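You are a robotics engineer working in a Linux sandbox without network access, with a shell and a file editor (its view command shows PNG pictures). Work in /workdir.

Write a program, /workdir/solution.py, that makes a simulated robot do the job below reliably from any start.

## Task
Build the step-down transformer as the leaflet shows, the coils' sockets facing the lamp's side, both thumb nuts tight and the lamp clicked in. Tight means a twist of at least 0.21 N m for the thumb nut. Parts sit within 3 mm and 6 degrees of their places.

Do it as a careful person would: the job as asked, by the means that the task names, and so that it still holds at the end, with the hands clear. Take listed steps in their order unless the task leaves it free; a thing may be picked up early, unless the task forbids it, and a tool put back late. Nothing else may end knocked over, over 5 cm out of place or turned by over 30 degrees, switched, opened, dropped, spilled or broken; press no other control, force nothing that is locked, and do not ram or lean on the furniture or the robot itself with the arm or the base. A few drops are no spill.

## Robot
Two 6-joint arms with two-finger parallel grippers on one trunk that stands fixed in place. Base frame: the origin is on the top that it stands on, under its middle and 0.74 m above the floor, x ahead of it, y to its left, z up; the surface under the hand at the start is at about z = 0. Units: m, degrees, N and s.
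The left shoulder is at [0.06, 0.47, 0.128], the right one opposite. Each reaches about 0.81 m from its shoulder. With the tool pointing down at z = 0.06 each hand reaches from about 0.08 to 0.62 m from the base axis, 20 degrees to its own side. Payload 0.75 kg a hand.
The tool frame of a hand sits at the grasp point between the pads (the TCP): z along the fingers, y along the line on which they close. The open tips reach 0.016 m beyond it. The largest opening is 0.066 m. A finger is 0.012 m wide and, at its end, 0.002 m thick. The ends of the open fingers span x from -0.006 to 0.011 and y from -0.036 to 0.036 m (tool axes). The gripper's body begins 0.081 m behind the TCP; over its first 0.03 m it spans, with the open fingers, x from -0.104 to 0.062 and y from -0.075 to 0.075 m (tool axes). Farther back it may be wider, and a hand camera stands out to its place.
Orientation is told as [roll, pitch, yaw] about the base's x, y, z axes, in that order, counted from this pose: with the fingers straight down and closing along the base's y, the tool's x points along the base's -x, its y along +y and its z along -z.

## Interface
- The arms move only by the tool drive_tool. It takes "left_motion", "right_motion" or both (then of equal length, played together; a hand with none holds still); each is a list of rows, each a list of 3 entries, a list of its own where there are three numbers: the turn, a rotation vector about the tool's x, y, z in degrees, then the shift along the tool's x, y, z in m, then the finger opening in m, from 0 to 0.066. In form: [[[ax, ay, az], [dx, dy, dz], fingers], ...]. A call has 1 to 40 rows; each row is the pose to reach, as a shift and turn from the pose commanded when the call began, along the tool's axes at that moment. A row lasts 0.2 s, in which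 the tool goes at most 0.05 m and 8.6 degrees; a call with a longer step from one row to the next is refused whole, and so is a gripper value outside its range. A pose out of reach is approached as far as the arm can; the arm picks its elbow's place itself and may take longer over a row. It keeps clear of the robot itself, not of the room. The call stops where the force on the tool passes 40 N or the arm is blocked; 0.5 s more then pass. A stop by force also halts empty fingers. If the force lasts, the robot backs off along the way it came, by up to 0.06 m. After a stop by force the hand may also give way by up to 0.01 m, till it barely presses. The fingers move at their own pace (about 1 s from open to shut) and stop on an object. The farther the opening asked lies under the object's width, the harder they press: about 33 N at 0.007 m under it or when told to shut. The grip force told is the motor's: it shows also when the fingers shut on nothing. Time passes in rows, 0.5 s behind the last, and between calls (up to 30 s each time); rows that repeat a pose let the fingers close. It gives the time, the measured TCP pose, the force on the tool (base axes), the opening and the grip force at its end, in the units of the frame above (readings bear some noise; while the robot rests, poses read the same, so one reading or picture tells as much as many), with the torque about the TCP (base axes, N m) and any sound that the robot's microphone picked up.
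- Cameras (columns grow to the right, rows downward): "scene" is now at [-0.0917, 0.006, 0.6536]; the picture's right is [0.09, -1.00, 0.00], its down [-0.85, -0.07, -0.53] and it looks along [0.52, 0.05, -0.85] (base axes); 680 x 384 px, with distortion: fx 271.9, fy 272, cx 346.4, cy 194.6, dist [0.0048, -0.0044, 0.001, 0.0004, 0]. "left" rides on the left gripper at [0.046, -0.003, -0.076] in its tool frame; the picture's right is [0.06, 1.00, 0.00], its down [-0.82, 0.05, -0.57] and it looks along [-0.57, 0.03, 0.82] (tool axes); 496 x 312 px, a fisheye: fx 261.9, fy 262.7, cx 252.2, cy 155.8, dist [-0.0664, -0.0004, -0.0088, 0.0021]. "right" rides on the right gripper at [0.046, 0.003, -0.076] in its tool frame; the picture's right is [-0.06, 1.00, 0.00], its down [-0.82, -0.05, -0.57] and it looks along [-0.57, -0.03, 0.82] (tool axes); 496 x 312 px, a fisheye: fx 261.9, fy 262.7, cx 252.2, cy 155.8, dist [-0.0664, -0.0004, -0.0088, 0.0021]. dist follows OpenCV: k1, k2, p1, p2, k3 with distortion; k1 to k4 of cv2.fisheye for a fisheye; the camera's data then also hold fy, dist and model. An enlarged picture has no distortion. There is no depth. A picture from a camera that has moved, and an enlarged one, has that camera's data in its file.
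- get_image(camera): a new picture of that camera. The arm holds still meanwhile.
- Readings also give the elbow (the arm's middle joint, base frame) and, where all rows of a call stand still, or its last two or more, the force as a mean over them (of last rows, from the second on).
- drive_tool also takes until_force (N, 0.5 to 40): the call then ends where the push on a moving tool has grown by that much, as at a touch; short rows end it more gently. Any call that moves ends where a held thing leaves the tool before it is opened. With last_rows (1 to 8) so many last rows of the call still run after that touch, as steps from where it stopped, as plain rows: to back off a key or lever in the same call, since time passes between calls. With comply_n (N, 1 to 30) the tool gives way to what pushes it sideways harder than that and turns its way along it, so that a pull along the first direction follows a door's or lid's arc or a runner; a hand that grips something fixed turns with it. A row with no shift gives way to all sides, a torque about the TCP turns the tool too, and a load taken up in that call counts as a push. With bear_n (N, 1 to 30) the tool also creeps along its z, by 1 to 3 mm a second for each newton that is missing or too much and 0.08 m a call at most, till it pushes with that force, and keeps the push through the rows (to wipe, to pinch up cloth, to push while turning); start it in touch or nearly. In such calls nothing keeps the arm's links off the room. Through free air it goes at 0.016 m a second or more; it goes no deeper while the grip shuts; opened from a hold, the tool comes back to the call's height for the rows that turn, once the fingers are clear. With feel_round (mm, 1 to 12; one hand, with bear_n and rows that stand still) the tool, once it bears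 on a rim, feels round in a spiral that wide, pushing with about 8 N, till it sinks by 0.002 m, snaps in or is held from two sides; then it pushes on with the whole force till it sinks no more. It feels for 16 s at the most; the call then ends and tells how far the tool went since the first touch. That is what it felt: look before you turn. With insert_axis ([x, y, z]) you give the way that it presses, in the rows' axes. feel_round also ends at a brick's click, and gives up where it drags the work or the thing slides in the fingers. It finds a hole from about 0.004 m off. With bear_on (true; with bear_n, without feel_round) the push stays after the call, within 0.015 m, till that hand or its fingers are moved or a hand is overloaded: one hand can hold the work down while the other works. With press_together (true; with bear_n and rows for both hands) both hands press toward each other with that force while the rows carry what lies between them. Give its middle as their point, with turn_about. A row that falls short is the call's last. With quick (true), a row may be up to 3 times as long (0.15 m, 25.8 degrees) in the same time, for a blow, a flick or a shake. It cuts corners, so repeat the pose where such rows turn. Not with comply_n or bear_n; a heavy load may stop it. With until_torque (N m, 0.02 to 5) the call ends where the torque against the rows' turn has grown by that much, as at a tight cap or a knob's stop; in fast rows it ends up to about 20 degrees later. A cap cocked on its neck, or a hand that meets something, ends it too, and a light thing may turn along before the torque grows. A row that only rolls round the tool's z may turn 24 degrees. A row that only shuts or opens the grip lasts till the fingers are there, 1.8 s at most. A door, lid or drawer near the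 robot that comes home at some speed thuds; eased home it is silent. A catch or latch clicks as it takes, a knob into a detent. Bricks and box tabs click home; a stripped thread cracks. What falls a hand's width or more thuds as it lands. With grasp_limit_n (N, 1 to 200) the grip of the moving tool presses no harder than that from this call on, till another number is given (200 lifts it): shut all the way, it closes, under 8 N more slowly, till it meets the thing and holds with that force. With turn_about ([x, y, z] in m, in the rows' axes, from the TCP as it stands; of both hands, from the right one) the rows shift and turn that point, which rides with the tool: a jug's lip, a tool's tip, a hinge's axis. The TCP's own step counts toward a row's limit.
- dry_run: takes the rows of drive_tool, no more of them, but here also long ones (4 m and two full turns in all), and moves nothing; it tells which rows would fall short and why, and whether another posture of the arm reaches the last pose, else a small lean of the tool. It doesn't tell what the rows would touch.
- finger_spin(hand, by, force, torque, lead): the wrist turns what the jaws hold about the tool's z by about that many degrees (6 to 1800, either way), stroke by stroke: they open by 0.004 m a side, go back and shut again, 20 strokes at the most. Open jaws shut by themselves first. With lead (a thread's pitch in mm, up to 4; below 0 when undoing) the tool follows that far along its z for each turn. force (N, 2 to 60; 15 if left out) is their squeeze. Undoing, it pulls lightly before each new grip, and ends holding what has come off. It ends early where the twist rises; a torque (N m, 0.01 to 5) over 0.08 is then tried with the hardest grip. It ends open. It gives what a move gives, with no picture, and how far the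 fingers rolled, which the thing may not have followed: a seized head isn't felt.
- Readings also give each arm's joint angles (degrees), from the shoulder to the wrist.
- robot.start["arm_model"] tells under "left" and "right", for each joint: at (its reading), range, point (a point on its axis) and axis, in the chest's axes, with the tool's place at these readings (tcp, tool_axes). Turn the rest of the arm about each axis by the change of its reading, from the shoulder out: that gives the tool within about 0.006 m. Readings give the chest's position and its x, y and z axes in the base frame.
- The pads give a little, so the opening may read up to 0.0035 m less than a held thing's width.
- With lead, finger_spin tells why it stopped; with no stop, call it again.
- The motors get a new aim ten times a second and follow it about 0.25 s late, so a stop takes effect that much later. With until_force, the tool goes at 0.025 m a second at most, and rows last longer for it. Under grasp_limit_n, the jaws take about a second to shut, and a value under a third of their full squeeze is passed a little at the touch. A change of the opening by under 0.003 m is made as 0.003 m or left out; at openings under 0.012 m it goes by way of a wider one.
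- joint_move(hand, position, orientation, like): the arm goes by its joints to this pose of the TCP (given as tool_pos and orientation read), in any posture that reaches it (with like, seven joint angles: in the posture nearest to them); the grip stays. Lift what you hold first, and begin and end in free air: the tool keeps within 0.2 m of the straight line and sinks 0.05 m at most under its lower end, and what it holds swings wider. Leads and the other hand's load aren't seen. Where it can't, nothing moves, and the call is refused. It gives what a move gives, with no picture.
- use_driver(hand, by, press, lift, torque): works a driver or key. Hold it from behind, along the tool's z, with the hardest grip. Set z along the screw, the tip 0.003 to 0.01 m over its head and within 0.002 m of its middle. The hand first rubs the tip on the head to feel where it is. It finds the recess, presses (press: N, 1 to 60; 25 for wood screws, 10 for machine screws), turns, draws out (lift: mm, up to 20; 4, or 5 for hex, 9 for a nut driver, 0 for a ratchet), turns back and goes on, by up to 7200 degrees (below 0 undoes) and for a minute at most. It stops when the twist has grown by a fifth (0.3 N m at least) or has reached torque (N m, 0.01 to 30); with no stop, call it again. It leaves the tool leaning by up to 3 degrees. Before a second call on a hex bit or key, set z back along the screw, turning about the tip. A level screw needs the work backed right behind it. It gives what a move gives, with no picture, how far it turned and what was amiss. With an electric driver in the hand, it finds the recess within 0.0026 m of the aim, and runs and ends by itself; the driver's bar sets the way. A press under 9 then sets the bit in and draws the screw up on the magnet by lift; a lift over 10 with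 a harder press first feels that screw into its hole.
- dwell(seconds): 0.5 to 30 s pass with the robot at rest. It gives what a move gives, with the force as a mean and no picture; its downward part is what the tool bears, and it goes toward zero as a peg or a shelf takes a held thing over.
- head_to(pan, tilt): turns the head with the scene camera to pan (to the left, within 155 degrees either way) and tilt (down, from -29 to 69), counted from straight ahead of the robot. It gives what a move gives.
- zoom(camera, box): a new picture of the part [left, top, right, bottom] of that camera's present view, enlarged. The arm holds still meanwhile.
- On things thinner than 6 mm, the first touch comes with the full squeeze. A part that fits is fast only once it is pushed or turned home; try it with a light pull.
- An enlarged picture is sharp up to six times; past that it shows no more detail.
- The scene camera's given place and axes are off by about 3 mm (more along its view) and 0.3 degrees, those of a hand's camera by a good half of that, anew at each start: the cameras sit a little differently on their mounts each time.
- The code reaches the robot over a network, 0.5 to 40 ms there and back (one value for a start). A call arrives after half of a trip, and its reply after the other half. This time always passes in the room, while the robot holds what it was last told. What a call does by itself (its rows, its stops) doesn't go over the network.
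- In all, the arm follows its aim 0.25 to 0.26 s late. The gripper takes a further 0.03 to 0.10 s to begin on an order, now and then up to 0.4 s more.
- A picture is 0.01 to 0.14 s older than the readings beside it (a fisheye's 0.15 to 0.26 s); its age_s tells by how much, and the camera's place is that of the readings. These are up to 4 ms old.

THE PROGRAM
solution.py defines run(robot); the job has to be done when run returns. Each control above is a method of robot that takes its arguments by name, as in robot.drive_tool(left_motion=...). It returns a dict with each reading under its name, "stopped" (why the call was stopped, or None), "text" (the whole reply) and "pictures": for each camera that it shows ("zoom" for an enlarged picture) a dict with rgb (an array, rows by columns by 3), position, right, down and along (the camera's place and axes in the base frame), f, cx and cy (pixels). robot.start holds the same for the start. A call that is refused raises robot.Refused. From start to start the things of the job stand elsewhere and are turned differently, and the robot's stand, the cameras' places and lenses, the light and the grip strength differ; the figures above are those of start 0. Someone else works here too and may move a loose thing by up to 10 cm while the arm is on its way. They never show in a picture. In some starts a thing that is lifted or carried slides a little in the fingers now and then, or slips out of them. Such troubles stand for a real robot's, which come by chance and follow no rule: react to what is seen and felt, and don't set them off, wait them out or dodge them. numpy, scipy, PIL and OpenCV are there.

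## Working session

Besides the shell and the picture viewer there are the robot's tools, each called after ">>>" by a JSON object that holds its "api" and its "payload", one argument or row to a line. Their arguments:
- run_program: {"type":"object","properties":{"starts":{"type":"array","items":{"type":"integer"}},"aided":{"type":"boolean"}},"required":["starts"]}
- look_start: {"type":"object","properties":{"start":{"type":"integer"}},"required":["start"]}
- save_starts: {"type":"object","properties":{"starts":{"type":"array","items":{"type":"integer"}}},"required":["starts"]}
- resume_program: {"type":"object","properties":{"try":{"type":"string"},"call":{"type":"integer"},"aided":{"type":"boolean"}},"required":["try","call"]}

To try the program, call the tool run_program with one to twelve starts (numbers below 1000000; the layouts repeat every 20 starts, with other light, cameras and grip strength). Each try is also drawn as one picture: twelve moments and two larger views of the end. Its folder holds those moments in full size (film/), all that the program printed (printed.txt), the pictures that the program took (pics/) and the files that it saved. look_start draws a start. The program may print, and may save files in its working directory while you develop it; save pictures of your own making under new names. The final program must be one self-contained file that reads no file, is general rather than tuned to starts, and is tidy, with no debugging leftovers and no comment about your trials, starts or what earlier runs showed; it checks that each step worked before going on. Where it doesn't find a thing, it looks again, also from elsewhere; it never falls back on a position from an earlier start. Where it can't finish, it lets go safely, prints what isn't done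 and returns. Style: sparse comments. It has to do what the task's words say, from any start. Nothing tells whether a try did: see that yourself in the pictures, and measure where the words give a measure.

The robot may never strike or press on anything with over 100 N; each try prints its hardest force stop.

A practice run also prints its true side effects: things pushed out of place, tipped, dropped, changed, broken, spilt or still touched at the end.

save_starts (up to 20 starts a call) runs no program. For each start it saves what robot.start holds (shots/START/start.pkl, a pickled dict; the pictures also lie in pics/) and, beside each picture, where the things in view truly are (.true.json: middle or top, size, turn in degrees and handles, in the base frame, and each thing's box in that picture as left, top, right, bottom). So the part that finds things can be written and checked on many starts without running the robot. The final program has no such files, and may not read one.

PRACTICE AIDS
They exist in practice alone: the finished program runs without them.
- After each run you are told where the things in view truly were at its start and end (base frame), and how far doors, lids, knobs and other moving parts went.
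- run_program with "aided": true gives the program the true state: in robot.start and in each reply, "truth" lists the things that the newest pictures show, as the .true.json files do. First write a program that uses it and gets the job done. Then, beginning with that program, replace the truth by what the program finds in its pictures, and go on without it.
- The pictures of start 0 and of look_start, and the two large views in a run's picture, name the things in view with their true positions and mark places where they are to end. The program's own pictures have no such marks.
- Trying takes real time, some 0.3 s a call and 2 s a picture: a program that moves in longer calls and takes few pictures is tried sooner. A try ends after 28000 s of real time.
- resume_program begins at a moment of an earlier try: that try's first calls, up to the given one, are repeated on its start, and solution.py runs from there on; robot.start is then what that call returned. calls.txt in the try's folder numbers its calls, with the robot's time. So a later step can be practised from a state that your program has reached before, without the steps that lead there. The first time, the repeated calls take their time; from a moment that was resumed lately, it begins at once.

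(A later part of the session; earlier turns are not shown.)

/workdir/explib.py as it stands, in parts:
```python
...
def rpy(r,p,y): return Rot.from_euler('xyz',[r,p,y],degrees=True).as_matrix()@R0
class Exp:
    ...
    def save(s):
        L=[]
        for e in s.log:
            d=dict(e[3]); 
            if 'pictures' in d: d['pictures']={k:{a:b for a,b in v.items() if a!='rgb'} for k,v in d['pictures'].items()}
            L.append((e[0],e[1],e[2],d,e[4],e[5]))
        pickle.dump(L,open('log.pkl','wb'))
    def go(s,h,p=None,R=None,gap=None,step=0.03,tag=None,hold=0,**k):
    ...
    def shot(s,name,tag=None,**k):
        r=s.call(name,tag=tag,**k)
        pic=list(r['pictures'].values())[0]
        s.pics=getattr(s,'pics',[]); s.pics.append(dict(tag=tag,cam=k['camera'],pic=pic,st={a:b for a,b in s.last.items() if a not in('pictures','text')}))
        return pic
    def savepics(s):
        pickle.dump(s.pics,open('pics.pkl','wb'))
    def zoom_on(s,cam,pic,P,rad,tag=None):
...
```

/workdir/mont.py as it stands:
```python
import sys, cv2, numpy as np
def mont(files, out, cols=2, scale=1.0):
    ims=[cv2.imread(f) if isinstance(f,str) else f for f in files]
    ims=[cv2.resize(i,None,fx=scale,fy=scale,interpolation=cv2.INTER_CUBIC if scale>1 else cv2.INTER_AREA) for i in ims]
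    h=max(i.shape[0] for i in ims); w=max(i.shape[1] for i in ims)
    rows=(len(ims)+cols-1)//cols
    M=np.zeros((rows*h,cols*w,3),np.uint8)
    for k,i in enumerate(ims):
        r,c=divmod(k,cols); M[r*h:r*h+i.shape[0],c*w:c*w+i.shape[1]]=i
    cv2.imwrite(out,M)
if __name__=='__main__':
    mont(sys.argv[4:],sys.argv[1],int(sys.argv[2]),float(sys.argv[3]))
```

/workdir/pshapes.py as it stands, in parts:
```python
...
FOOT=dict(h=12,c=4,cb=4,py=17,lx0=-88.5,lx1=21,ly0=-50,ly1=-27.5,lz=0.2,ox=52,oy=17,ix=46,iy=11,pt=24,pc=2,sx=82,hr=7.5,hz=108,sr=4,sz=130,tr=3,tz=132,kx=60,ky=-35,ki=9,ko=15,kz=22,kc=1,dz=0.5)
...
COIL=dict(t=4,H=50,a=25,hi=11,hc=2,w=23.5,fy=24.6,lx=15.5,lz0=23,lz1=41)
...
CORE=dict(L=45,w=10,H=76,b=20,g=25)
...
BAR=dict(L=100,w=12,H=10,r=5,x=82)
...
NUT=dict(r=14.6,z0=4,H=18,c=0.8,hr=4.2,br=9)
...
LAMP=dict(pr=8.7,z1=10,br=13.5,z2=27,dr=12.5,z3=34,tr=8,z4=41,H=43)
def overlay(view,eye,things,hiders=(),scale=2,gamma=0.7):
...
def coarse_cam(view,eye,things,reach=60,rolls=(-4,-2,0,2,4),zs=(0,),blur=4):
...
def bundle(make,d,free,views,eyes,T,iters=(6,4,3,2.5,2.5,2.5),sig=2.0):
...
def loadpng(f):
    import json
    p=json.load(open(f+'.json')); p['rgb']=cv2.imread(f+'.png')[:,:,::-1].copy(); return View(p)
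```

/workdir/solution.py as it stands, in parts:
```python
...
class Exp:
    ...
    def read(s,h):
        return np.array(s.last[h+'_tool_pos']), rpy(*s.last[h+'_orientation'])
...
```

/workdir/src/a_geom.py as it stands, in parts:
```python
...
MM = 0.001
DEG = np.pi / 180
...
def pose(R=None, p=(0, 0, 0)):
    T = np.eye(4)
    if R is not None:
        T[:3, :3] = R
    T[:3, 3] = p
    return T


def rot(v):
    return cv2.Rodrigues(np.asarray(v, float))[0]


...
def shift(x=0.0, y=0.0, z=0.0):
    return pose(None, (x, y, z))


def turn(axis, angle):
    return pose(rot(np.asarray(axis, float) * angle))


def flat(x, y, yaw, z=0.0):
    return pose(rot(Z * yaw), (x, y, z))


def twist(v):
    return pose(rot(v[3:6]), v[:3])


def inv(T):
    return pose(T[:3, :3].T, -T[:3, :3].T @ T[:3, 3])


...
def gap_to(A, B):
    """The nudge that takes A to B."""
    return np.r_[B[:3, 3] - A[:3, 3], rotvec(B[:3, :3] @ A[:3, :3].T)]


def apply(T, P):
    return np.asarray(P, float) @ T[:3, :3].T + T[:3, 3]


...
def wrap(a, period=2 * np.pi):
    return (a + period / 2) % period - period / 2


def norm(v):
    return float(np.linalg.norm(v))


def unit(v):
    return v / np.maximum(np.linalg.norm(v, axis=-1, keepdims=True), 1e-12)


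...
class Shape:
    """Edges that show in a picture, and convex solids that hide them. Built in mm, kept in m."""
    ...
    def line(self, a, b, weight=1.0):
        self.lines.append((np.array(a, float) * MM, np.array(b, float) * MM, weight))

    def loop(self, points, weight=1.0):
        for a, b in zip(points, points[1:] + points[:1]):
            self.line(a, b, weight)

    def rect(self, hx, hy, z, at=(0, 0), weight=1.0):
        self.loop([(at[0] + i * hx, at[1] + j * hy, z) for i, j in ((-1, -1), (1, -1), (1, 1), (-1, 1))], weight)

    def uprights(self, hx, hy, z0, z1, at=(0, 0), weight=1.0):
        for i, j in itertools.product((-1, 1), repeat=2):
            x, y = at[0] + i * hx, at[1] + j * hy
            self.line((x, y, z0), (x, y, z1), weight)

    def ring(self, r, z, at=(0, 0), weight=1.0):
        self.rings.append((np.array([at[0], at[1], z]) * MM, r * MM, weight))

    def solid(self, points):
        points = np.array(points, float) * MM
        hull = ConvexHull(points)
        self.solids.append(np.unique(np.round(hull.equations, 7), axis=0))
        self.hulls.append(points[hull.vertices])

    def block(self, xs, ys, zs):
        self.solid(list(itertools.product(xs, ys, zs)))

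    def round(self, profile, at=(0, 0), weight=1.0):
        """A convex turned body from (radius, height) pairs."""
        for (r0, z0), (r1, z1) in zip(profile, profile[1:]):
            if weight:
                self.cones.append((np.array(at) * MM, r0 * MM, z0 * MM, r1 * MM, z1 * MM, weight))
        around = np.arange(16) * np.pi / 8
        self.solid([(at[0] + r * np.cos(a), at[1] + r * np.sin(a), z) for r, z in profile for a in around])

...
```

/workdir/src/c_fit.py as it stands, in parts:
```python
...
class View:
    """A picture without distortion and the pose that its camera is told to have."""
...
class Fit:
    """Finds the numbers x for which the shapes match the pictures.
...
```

View /workdir/tmp/a.png

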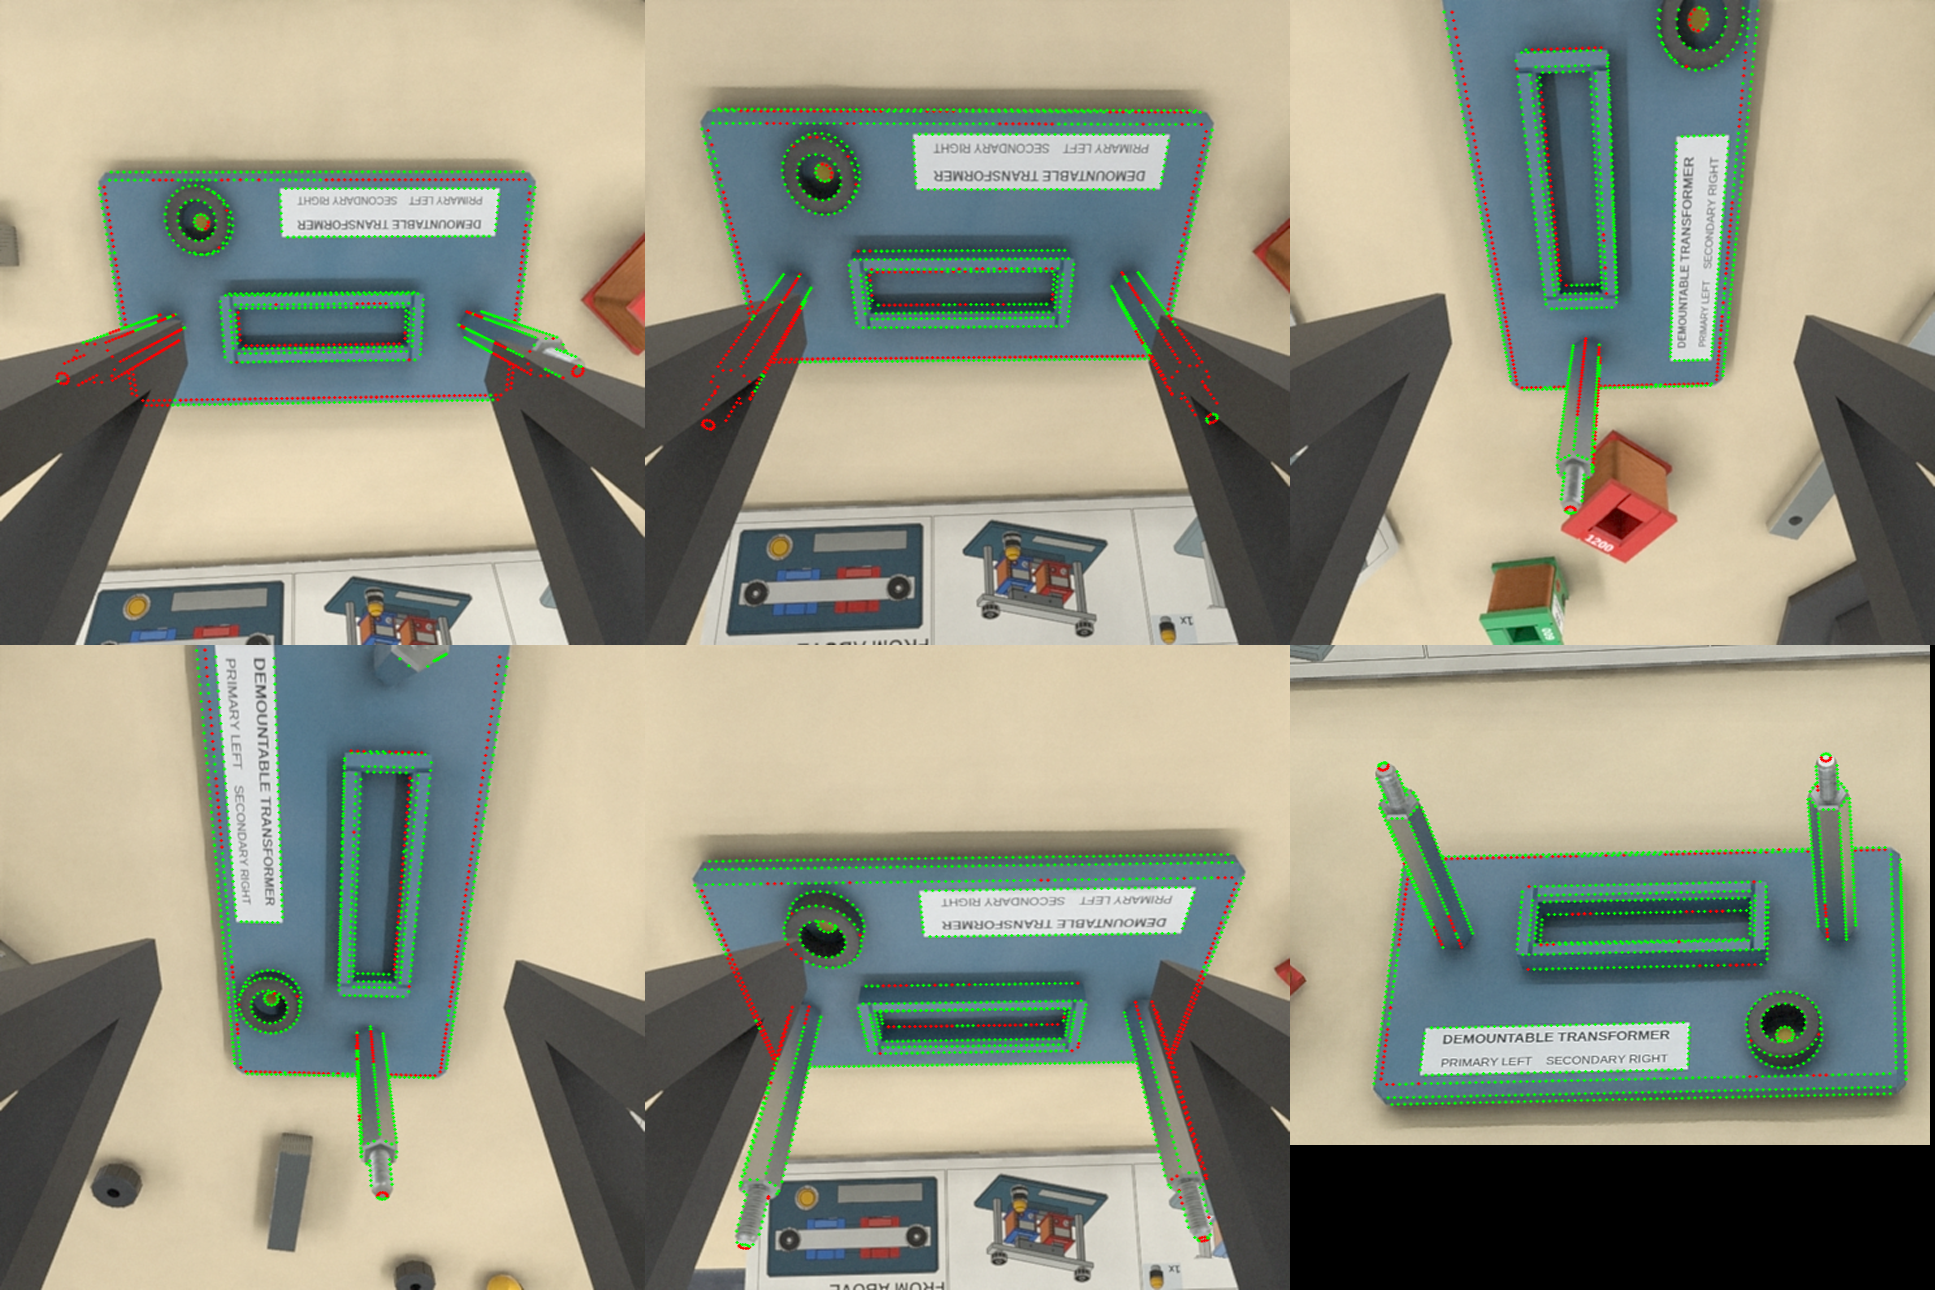

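```bash
cd /workdir; cat > m2.py <<'EOF'
from pshapes import *
import pickle,time
from mont import mont
P=pickle.load(open('runs/004_start1/pics.pkl','rb'))
out=[]
def do(make,D,ids,T,fixed,reach=110,show=(1,2),extra=[]):
    views=[View(P[i]['pic']) for i in ids]+extra; s=make(D); eyes=[]
    for v in views:
        E,sc=coarse_cam(v,v.T,[(s,T)],reach=reach,zs=(-0.006,0,0.006),blur=6)
        f=Fit(lambda x:[(v,E@twist(x),[(s,T)],[])],[.01]*3+[.05]*3,reaches=(10,8,5,3)); E=E@twist(f.x); eyes.append(E)
    d,eyes=bundle(make,D,[k for k in D if k not in fixed],views,eyes,T)
    print([list(map(float,np.round(gap_to(v.T,E)/([MM]*3+[DEG]*3),1))) for v,E in zip(views,eyes)])
    for i in show: out.append(overlay(views[i],eyes[i],[(make(d),T)],scale=1)[:496,:496] if views[i].w<600 else overlay(views[i],eyes[i],[(make(d),T)],scale=1)[:,92:588])
F=dict(FOOT,h=14,cb=4,py=15,lx0=-90,lx1=20,ly0=-52,ly1=-30,ix=45.5,iy=10.5,pt=26,hr=8,hz=110,sz=130,tr=2.8,tz=132,ky=-37,ki=9.1,ko=15.4,kz=25,dz=1)
do(foot,F,(9,28,30,32,11,12,13,14),flat(0.295,0.1,-90*DEG),('h','lz','sx'),show=(2,3),extra=[loadpng('runs/003_start1/pics/%s_zoom'%n) for n in('046','050','055','059')])
do(coil,COIL,(2,16,18,20,22),flat(0.296,0.284,140*DEG),('a',),show=(1,2,3,4))
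do(core,CORE,(1,26),flat(0.098,0.068,133*DEG),('L',),show=(1,))
do(bar,BAR,(5,24),flat(0.145,0.25,69*DEG),('L',),show=(0,))
do(nut,NUT,(6,46,48),flat(0.149,-0.101,0),('H',),show=(1,2))
do(lamp,LAMP,(8,40,42,44),flat(0.429,-0.209,128*DEG,0.0135)@turn(Y,90*DEG)@shift(z=-0.0215),('br',),show=(1,2))
mont(out,'tmp/a.png',4)
EOF
python3 m2.py
```

```text
c=4.02(0.01) cb=3.97(0.04) py=15.05(0.02) lx0=-90.24(0.08) lx1=20.07(0.03) ly0=-52.03(0.02) ly1=-29.80(0.02) ox=52.07(0.02) oy=17.08(0.01) ix=45.44(0.02) iy=10.44(0.01) pt=25.91(0.03) pc=2.04(0.02) hr=7.99(0.01) hz=109.85(0.08) sr=3.96(0.02) sz=127.98(0.21) tr=2.97(0.02) tz=130.25(0.08) kx=60.03(0.02) ky=-36.98(0.03) ki=9.22(0.01) ko=15.38(0.01) kz=24.88(0.07) kc=0.95(0.06) dz=1.22(0.17)
[[-4.3, -0.8, 5.2, 0.3, -0.0, 0.3], [-0.6, 3.2, 5.3, 0.6, -0.6, -3.0], [2.3, 4.7, 4.6, 1.5, -1.1, -2.9], [0.6, 3.1, 5.8, 0.4, -0.6, -2.7], [-2.2, -0.1, 4.5, 0.3, 0.0, 0.3], [-2.1, -0.8, 4.8, 0.3, 0.1, 0.4], [-3.5, -1.3, 4.3, 0.4, -0.0, 0.4], [-3.9, 0.2, 6.9, 0.3, 0.0, 0.3], [-1.2, 3.1, 8.1, 1.2, -0.9, -2.9], [-2.0, -3.5, 2.0, 1.6, -0.5, -3.6], [4.0, 3.5, 4.0, 0.9, -0.3, -2.0], [0.1, 3.8, 4.2, 1.3, -0.8, -3.5]]
t=5.02(0.02) H=50.07(0.05) hi=10.64(0.01) hc=2.02(0.02) w=23.40(0.02) fy=25.18(0.07) lx=15.12(0.03) lz0=26.82(0.10) lz1=43.13(0.10)
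[[-2.9, -0.9, 8.1, 0.3, 0.0, 0.4], [5.3, 0.3, 6.2, 0.4, 0.1, -3.7], [-0.3, 4.4, 9.0, 2.0, -0.6, -3.2], [-1.7, -2.4, 7.6, 1.8, -0.1, -2.8], [-0.2, 1.9, 9.7, 0.6, 0.0, -3.3]]
w=10.00(0.01) H=75.39(0.37) b=18.98(0.18) g=24.97(0.01)
[[-1.0, -0.7, 9.3, 0.3, 0.3, 0.6], [6.0, 0.7, 11.0, 1.0, -0.7, -2.9]]
w=11.99(0.04) H=9.60(0.49) r=4.77(0.07) x=82.17(0.11)
[[-1.8, 0.7, 12.2, 0.3, 0.4, -0.1], [22.9, -5.6, 11.4, 2.5, 4.1, -3.4]]
r=14.85(0.17) z0=4.63(0.15) c=0.32(0.06) hr=4.37(0.06) br=9.63(0.34)
[[23.1, -10.0, 33.3, 0.8, 3.0, 1.6], [-6.9, -11.7, 3.4, 2.0, 1.6, 3.3], [-2.8, -1.5, 7.3, 4.6, 4.2, -3.5]]
pr=9.01(0.02) z1=10.64(0.03) z2=28.05(0.04) dr=12.57(0.02) z3=34.84(0.10) tr=8.93(0.08) z4=41.15(0.09) H=43.87(0.08)
[[-15.2, 24.6, -8.6, -1.9, -0.9, 0.3], [-5.8, 1.1, 3.7, 3.1, -1.9, -1.4], [-6.0, 2.6, 2.6, 2.4, 0.5, -0.8], [-1.7, 1.1, 4.4, 3.7, 1.2, 0.3]]
```

View /workdir/tmp/a.png

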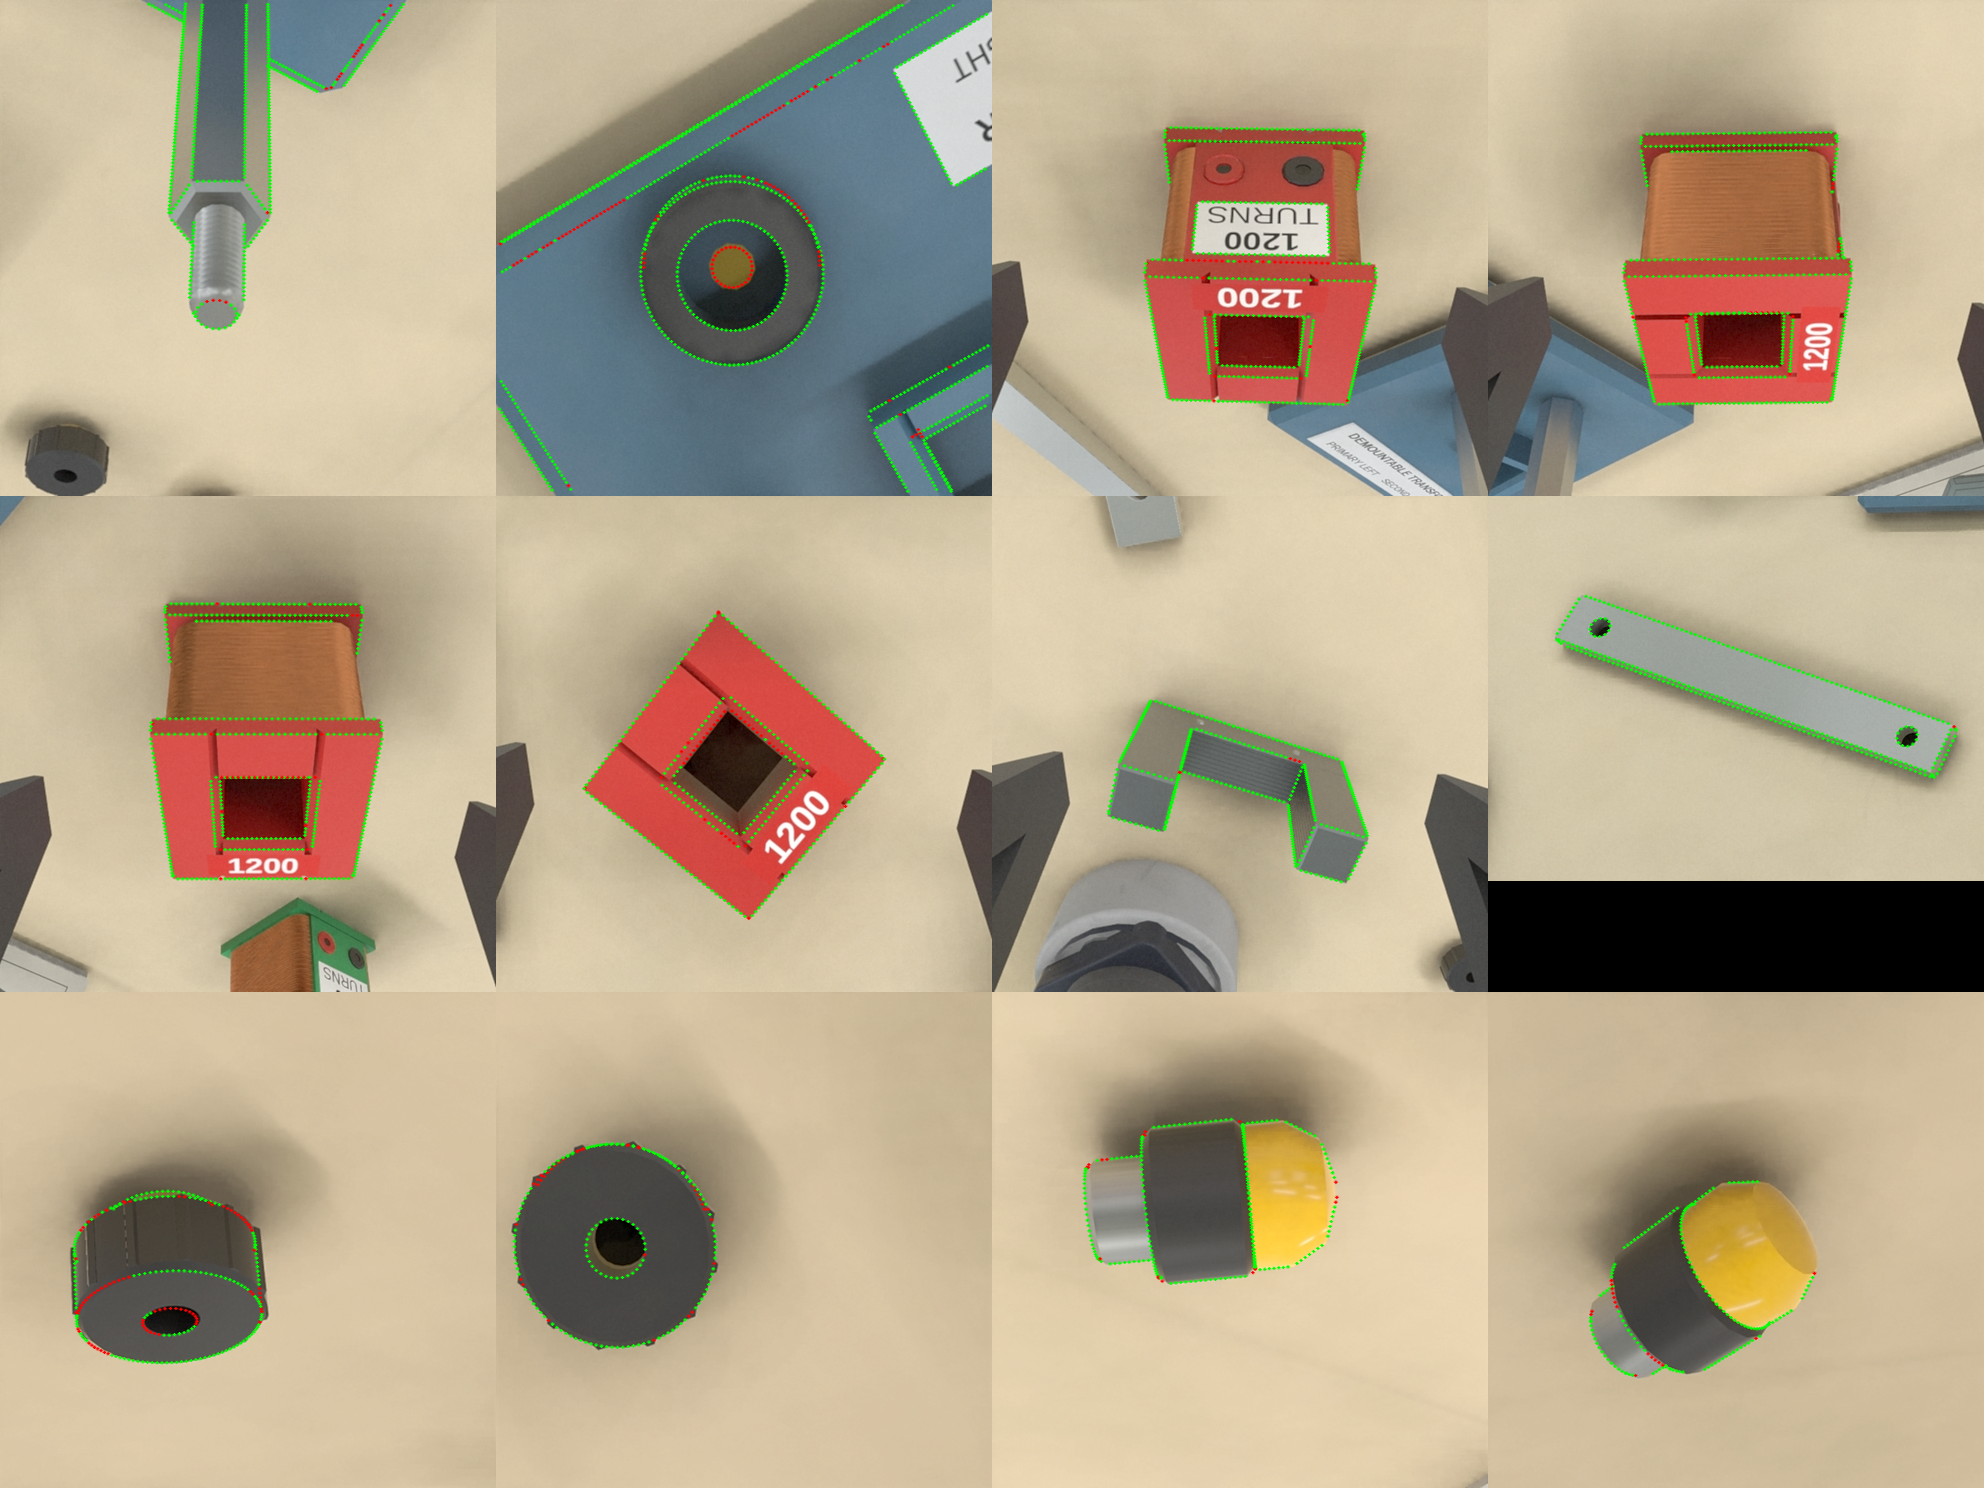

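```bash
cd /workdir
python3 - <<'EOF'
exec(open('src/a_geom.py').read())
import pickle
np.set_printoptions(precision=4,suppress=True)
for s in (0,1,7):
  st=pickle.load(open(f'shots/{s}/start.pkl','rb'))
  for h in('left','right'):
    m=st['arm_model'][h]; T=np.eye(4); pts=[];ax=[]
    for a,p,w in zip(m['at'],m['point'],m['axis']):
        p=np.array(p);w=np.array(w)
        if norm(w)==0: continue
        w=unit(w); pts.append(apply(T,p)); ax.append(T[:3,:3]@w)
        T=T@shift(*p)@turn(w,-a*DEG)@shift(*-p)
    print(s,h,np.array(pts).round(4).tolist(),np.array(ax).round(3).tolist(),apply(T,m['tcp']),(T[:3,:3]@np.array(m['tool_axes']).T).round(3).tolist())
    p=st['pictures'][h]; Tt=pose(Rotation.from_euler('xyz',st[h+'_orientation'],degrees=True).as_matrix()@np.diag([-1.,1,-1]),st[h+'_tool_pos'])
    C=inv(Tt)@pose(np.c_[p['right'],p['down'],p['along']],p['position']); print('   cam',C[:3,3],C[:3,:3].T.round(3).tolist(),p['f'],p['cx'],p['cy'])
EOF
```

```text
0 left [[0.06, 0.47, -0.048], [0.06, 0.47, 0.0], [0.1195, 0.47, 0.3001], [0.1196, 0.47, 0.5001], [0.1195, 0.47, 0.6001], [0.1195, 0.47, 0.7049]] [[0.0, 0.0, -1.0], [-0.0, 1.0, 0.0], [-0.0, 1.0, -0.0], [-0.0, 0.0, -1.0], [-0.0, 1.0, 0.0], [-0.0, 0.0, -1.0]] [0.1195 0.47   0.8   ] [[1.0, 0.001, -0.001], [-0.001, 1.0, -0.0], [0.001, 0.0, 1.0]]
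   cam [ 0.0467 -0.0036 -0.0761] [[0.061, 0.998, 0.002], [-0.817, 0.051, -0.574], [-0.573, 0.033, 0.819]] 261.9 252.2 155.8
0 right [[0.06, -0.47, -0.048], [0.06, -0.47, 0.0], [0.1196, -0.47, 0.3], [0.1195, -0.47, 0.4999], [0.1196, -0.47, 0.6], [0.1196, -0.47, 0.7047]] [[0.0, 0.0, 1.0], [-0.0, 1.0, 0.0], [-0.0, 1.0, -0.0], [0.0, 0.0, 1.0], [-0.0, 1.0, 0.0], [0.0, -0.0, 1.0]] [ 0.1196 -0.47    0.7997] [[1.0, -0.001, -0.001], [0.001, 1.0, -0.0], [0.001, 0.0, 1.0]]
   cam [ 0.0467  0.0035 -0.0769] [[-0.059, 0.998, 0.001], [-0.817, -0.048, -0.574], [-0.573, -0.034, 0.819]] 261.9 252.2 155.8
1 left [[0.06, 0.47, -0.048], [0.06, 0.47, 0.0], [0.1196, 0.47, 0.3], [0.1196, 0.47, 0.5], [0.1195, 0.47, 0.6], [0.1195, 0.47, 0.7047]] [[0.0, 0.0, -1.0], [-0.0, 1.0, 0.0], [-0.0, 1.0, -0.0], [0.0, 0.0, -1.0], [-0.0, 1.0, -0.0], [0.0, 0.0, -1.0]] [0.1195 0.47   0.7998] [[1.0, 0.001, -0.001], [-0.001, 1.0, -0.0], [0.001, 0.0, 1.0]]
   cam [ 0.0462 -0.0024 -0.0763] [[0.059, 0.998, -0.001], [-0.818, 0.048, -0.573], [-0.572, 0.034, 0.82]] 261.9 252.2 155.8
1 right [[0.06, -0.47, -0.048], [0.06, -0.47, 0.0], [0.1195, -0.47, 0.3], [0.1194, -0.47, 0.5001], [0.1195, -0.47, 0.6001], [0.1194, -0.47, 0.7048]] [[0.0, 0.0, 1.0], [0.0, 1.0, 0.0], [0.0, 1.0, 0.0], [-0.0, 0.0, 1.0], [-0.0, 1.0, -0.0], [-0.0, -0.0, 1.0]] [ 0.1194 -0.4701  0.7998] [[1.0, -0.001, -0.001], [0.001, 1.0, -0.0], [0.001, 0.0, 1.0]]
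   cam [ 0.046   0.0025 -0.0763] [[-0.059, 0.998, -0.001], [-0.818, -0.049, -0.573], [-0.572, -0.033, 0.819]] 261.9 252.2 155.8
7 left [[0.06, 0.47, -0.048], [0.06, 0.47, 0.0], [0.1196, 0.47, 0.3], [0.1195, 0.4699, 0.5], [0.1196, 0.47, 0.6], [0.1195, 0.47, 0.7047]] [[0.0, 0.0, -1.0], [-0.0, 1.0, 0.0], [-0.0, 1.0, 0.0], [0.0, -0.0, -1.0], [0.0, 1.0, -0.0], [-0.0, -0.0, -1.0]] [0.1195 0.47   0.7997] [[1.0, 0.001, -0.001], [-0.001, 1.0, 0.0], [0.001, -0.0, 1.0]]
   cam [ 0.0462 -0.0035 -0.076 ] [[0.059, 0.998, 0.001], [-0.817, 0.049, -0.575], [-0.574, 0.033, 0.818]] 261.9 252.2 155.8
7 right [[0.06, -0.47, -0.048], [0.06, -0.47, 0.0], [0.1195, -0.47, 0.3001], [0.1196, -0.47, 0.5002], [0.1196, -0.4699, 0.6001], [0.1197, -0.47, 0.7048]] [[0.0, 0.0, 1.0], [-0.0, 1.0, 0.0], [-0.0, 1.0, -0.0], [0.0, 0.0, 1.0], [-0.0, 1.0, -0.0], [0.0, 0.0, 1.0]] [ 0.1196 -0.4699  0.7999] [[1.0, -0.001, -0.001], [0.001, 1.0, 0.0], [0.001, -0.0, 1.0]]
   cam [ 0.0469  0.0033 -0.0763] [[-0.06, 0.998, 0.001], [-0.817, -0.049, -0.575], [-0.574, -0.035, 0.818]] 261.9 252.2 155.8
```

```bash
cd /workdir; cat > src/b_shapes.py <<'EOF'


# The foot's x runs to the right and its y away from the lamp's side; so do the parts' once they are built in.
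PLATE_TOP, ROW_Y, POST_X, POST_TOP, STUD_TOP = 16, 15, 82, 112, 132
SOCKET, SOCKET_TOP = (60, -37), 27
SIGNS = (-1, 1)


def foot_shape():
    s, h = Shape('foot'), PLATE_TOP
    s.rect(106, 56, h, weight=0.25)
    for z, i in itertools.product((6, 12), SIGNS):
        s.line((i * 110, -56, z), (i * 110, 56, z))
        s.line((-106, i * 60, z), (106, i * 60, z))
    s.solid([(i * x, j * y, z) for i in SIGNS for j in SIGNS for x, y, z in
             ((106, 56, h), (110, 56, 12), (106, 60, 12), (110, 56, 6), (106, 60, 6), (106, 56, 0))])
    s.rect(55.1, 11.1, h + 0.2, (-35, -40.9))
    for hx, hy, z, weight in ((52, 17, 28, 1), (52, 17, h, 0.6), (45.5, 10.5, 26, 1), (47.5, 12.5, 28, 0.3)):
        s.rect(hx, hy, z, (0, ROW_Y), weight)
    for i in SIGNS:
        wall = ((6.5, h), (6.5, 28), (2, 28), (0, 26), (0, h))
        s.solid([(i * (45.5 + d), ROW_Y + y, z) for y in (-17, 17) for d, z in wall])
        s.solid([(x, ROW_Y + i * (10.5 + d), z) for x in (-45.5, 45.5) for d, z in wall])
        at = (i * POST_X, ROW_Y)
        hexagon = [(at[0] + 8 * np.cos(a), ROW_Y + 8 * np.sin(a)) for a in np.arange(6) * np.pi / 3]
        for x, y in hexagon:
            s.line((x, y, h + 8), (x, y, POST_TOP - 1))
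        s.loop([(x, y, POST_TOP - 1) for x, y in hexagon])
        s.solid([(x, y, z) for x, y in hexagon for z in (h, POST_TOP - 1)])
        s.round([(4, POST_TOP - 1), (4, STUD_TOP - 2), (3, STUD_TOP)], at)
        s.ring(3, STUD_TOP, at, 0.7)
    s.ring(9.25, SOCKET_TOP, SOCKET)
    s.ring(15.4, SOCKET_TOP - 1, SOCKET)
    s.ring(15.4, h, SOCKET, 0.7)
    for a in np.arange(10) * np.pi / 5:
        s.solid([(SOCKET[0] + r * np.cos(b), SOCKET[1] + r * np.sin(b), z) for b in (a, a + np.pi / 5)
                 for r, z in ((9.7, h), (9.7, SOCKET_TOP), (15.4, h), (15.4, SOCKET_TOP - 1))])
    return s


def core_shape():
    s = Shape('core')
    profile = [(-45, 0), (45, 0), (45, 76), (25, 76), (25, 20), (-25, 20), (-25, 76), (-45, 76)]
    for y in (-10, 10):
        s.loop([(x, y, z) for x, z in profile])
    for x, z in profile:
        s.line((x, -10, z), (x, 10, z))
    s.block((-45, 45), (-10, 10), (0, 20))
    for i in SIGNS:
        s.block((i * 25, i * 45), (-10, 10), (0, 76))
    return s


def coil_shape(name):
    s = Shape(name)
    for z in (0, 45):
        s.rect(25, 25, z)
        s.rect(25, 25, z + 5)
        s.uprights(25, 25, z, z + 5)
    s.rect(10.6, 10.6, 48)
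    s.rect(12.6, 12.6, 50, weight=0.3)
    s.block((-25, 25), (-25, 25), (0, 5))
    lip = ((25, 45), (25, 50), (12.6, 50), (10.6, 48), (10.6, 45))
    for i in SIGNS:
        s.solid([(i * d, y, z) for y in (-25, 25) for d, z in lip])
        s.solid([(x, i * d, z) for x in (-25, 25) for d, z in lip])
        s.line((i * 23.4, -18, 5), (i * 23.4, 18, 5))
    s.line((-18, 23.4, 5), (18, 23.4, 5))
    s.solid([(i * x, j * y, z) for i in SIGNS for j in SIGNS for x, y in ((23.4, 20), (20, 23.4)) for z in (5, 45)])
    s.loop([(-15.1, -25.2, 26.8), (15.1, -25.2, 26.8), (15.1, -25.2, 43.1), (-15.1, -25.2, 43.1)])
    return s


def bar_shape(name, hx, hy, height):
    s = Shape(name)
    s.rect(hx, hy, 0)
    s.rect(hx, hy, height)
    s.uprights(hx, hy, 0, height)
    s.block((-hx, hx), (-hy, hy), (0, height))
    return s


def clamp_shape():
    s = bar_shape('clamp bar', 100, 12, 10)
    for i in SIGNS:
        s.ring(4.75, 10, (i * POST_X, 0))
    return s


def nut_shape(name):
    s = Shape(name)
    s.round([(14.9, 4.5), (14.9, 17.3)], weight=0.6)
    s.round([(9.5, 0), (9.5, 4.5)], weight=0.6)
    s.round([(14.9, 17.3), (14.1, 18)], weight=0)
    for r, z, weight in ((14.9, 4.5, 0.6), (14.9, 17.3, 1), (4.35, 18, 1.5), (9.5, 0, 0.4)):
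        s.ring(r, z, weight=weight)
    return s


def lamp_shape():
    s = Shape('lamp')
    s.round([(8, 0), (9, 1), (9, 10.6)])
    s.round([(12.5, 10.6), (13.5, 11.6), (13.5, 27), (12.5, 28)])
    s.round([(12.55, 28), (12.55, 34.8), (8.9, 41.1), (0.5, 43.3)])
    for r, z in ((8, 0), (9, 10.6), (12.5, 10.6), (12.55, 28)):
        s.ring(r, z)
    s.ring(8.9, 41.1, weight=0.5)
    return s
EOF
cat > src/d_kin.py <<'EOF'


# ---------------------------------------------------------------- the arm's geometry

UPPER_ARM, FOREARM, HAND = np.array([0.0595, 0, 0.3]), 0.3, 0.1998
LINKS = np.array([[0, 0, 0], [0, 0, 0], UPPER_ARM, [0, 0, FOREARM], [0, 0, 0], [0, 0, 0]])
AXES = np.array([Z, Y, Y, Z, Y, Z])
LOWEST = np.array([-175, -104, 2, -175, -105, -175]) * DEG
HIGHEST = np.array([175, 70, 178, 175, 126, 175]) * DEG
DOWN = np.diag([-1.0, 1, -1])


def chain(shoulder, q):
    """The frames behind the six joints, and the tool's."""
    T, frames = shift(*shoulder), []
    for link, axis, angle in zip(LINKS, AXES, q):
        T = T @ pose(rot(axis * angle), link)
        frames.append(T)
    return frames + [T @ shift(z=HAND)]


def joints_for(shoulder, T, like):
    """The joint angles that put the tool at T, with the wrist as near as can be to 'like'; None if too far."""
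    w = T[:3, 3] - HAND * T[:3, 2] - shoulder
    out, upper = np.hypot(w[0], w[1]), norm(UPPER_ARM)
    bend = (out ** 2 + w[2] ** 2 - upper ** 2 - FOREARM ** 2) / (2 * upper * FOREARM)
    if abs(bend) > 1:
        return None
    bend, offset = np.arccos(bend), np.arctan2(UPPER_ARM[0], UPPER_ARM[2])
    lean = np.arctan2(out, w[2]) - np.arctan2(FOREARM * np.sin(bend), upper + FOREARM * np.cos(bend))
    arm = [np.arctan2(w[1], w[0]), lean - offset, bend + offset]
    R = (rot(Z * arm[0]) @ rot(Y * (arm[1] + arm[2]))).T @ T[:3, :3]
    a, b, c = np.arctan2(R[1, 2], R[0, 2]), np.arccos(np.clip(R[2, 2], -1, 1)), np.arctan2(R[2, 1], -R[2, 0])
    wrists = [like[3:] + wrap(np.array(v) - like[3:]) for v in ((a, b, c), (a + np.pi, -b, c + np.pi))]
    return np.r_[arm, min(wrists, key=lambda v: abs(v[0] - like[3]))]
EOF
cat > e3.py <<'EOF'
def run(robot):
    e=Exp(robot); rng=np.random.default_rng(3)
    T={}
    for t in robot.start['truth']: T.setdefault(t['name'],[]).append(t)
    e.cmd={h:(e.cmd[h][0],rpy(0,0,0)) for h in e.cmd}
    e.go('right',[0.25,-0.47,0.28]); e.go('left',[0.25,0.47,0.28])
    sc=e.shot('get_image',camera='scene',tag='scene')
    F=np.array(T['transformer foot'][0]['centre']); F[2]=0.03
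    e.zoom_on('scene',sc,F+[0.0,0,0.02],0.11,tag='s foot')
    for h,sg in(('left',1),('right',-1)):
        sh=np.array([0.06,0.47*sg,0.128]); like=np.array([0,0,90,0,90,0])*DEG
        n=0
        while n<26:
            o=(rng.uniform(-25,25),rng.uniform(-25,25),rng.uniform(-130,130)-50*sg) if n%2 else (0,0,rng.uniform(-130,130)-50*sg)
            R=rpy(*o); d=unit(np.array([-0.35+rng.uniform(-.15,.15),rng.uniform(-.4,.4),0.917]))
            p=F-R@(np.array([0.046,0,-0.076])+rng.uniform(0.22,0.32)*d)
            q=joints_for(sh,pose(R,p),like)
            if q is None or p[2]<0.17 or p[0]>F[0]+0.06 or p[0]<0.15 or (q<LOWEST+.2).any() or (q>HIGHEST-.2).any(): continue
            n+=1
            mid=(e.cmd[h][0]+p)/2; mid[2]=max(mid[2],0.22)
            e.go(h,mid,rpy(0,0,-50*sg)); e.go(h,p,R,hold=2)
            for k in range(2):
                if k==0: pic=e.shot('get_image',camera=h,tag='full')
                e.zoom_on(h,pic,F,0.11,tag='cal'); e.pics[-1]['cmd']=e.cmd[h]
                if k==0:
                    q2=q+rng.choice([-1,1],6)*np.array([2,2,2,4,4,4])*DEG
                    T2=chain(sh,q2)[-1]; e.go(h,T2[:3,3]+[0,0,max(0,0.165-T2[2,3])],T2[:3,:3],hold=2)
        e.go(h,[0.25,0.47*sg,0.28],rpy(0,0,0))
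    e.pics=[p for p in e.pics if p['tag']!='full']
    e.save(); e.savepics()
EOF
cat src/a_geom.py src/d_kin.py explib.py e3.py > solution.py
```

```text
(no output)
```

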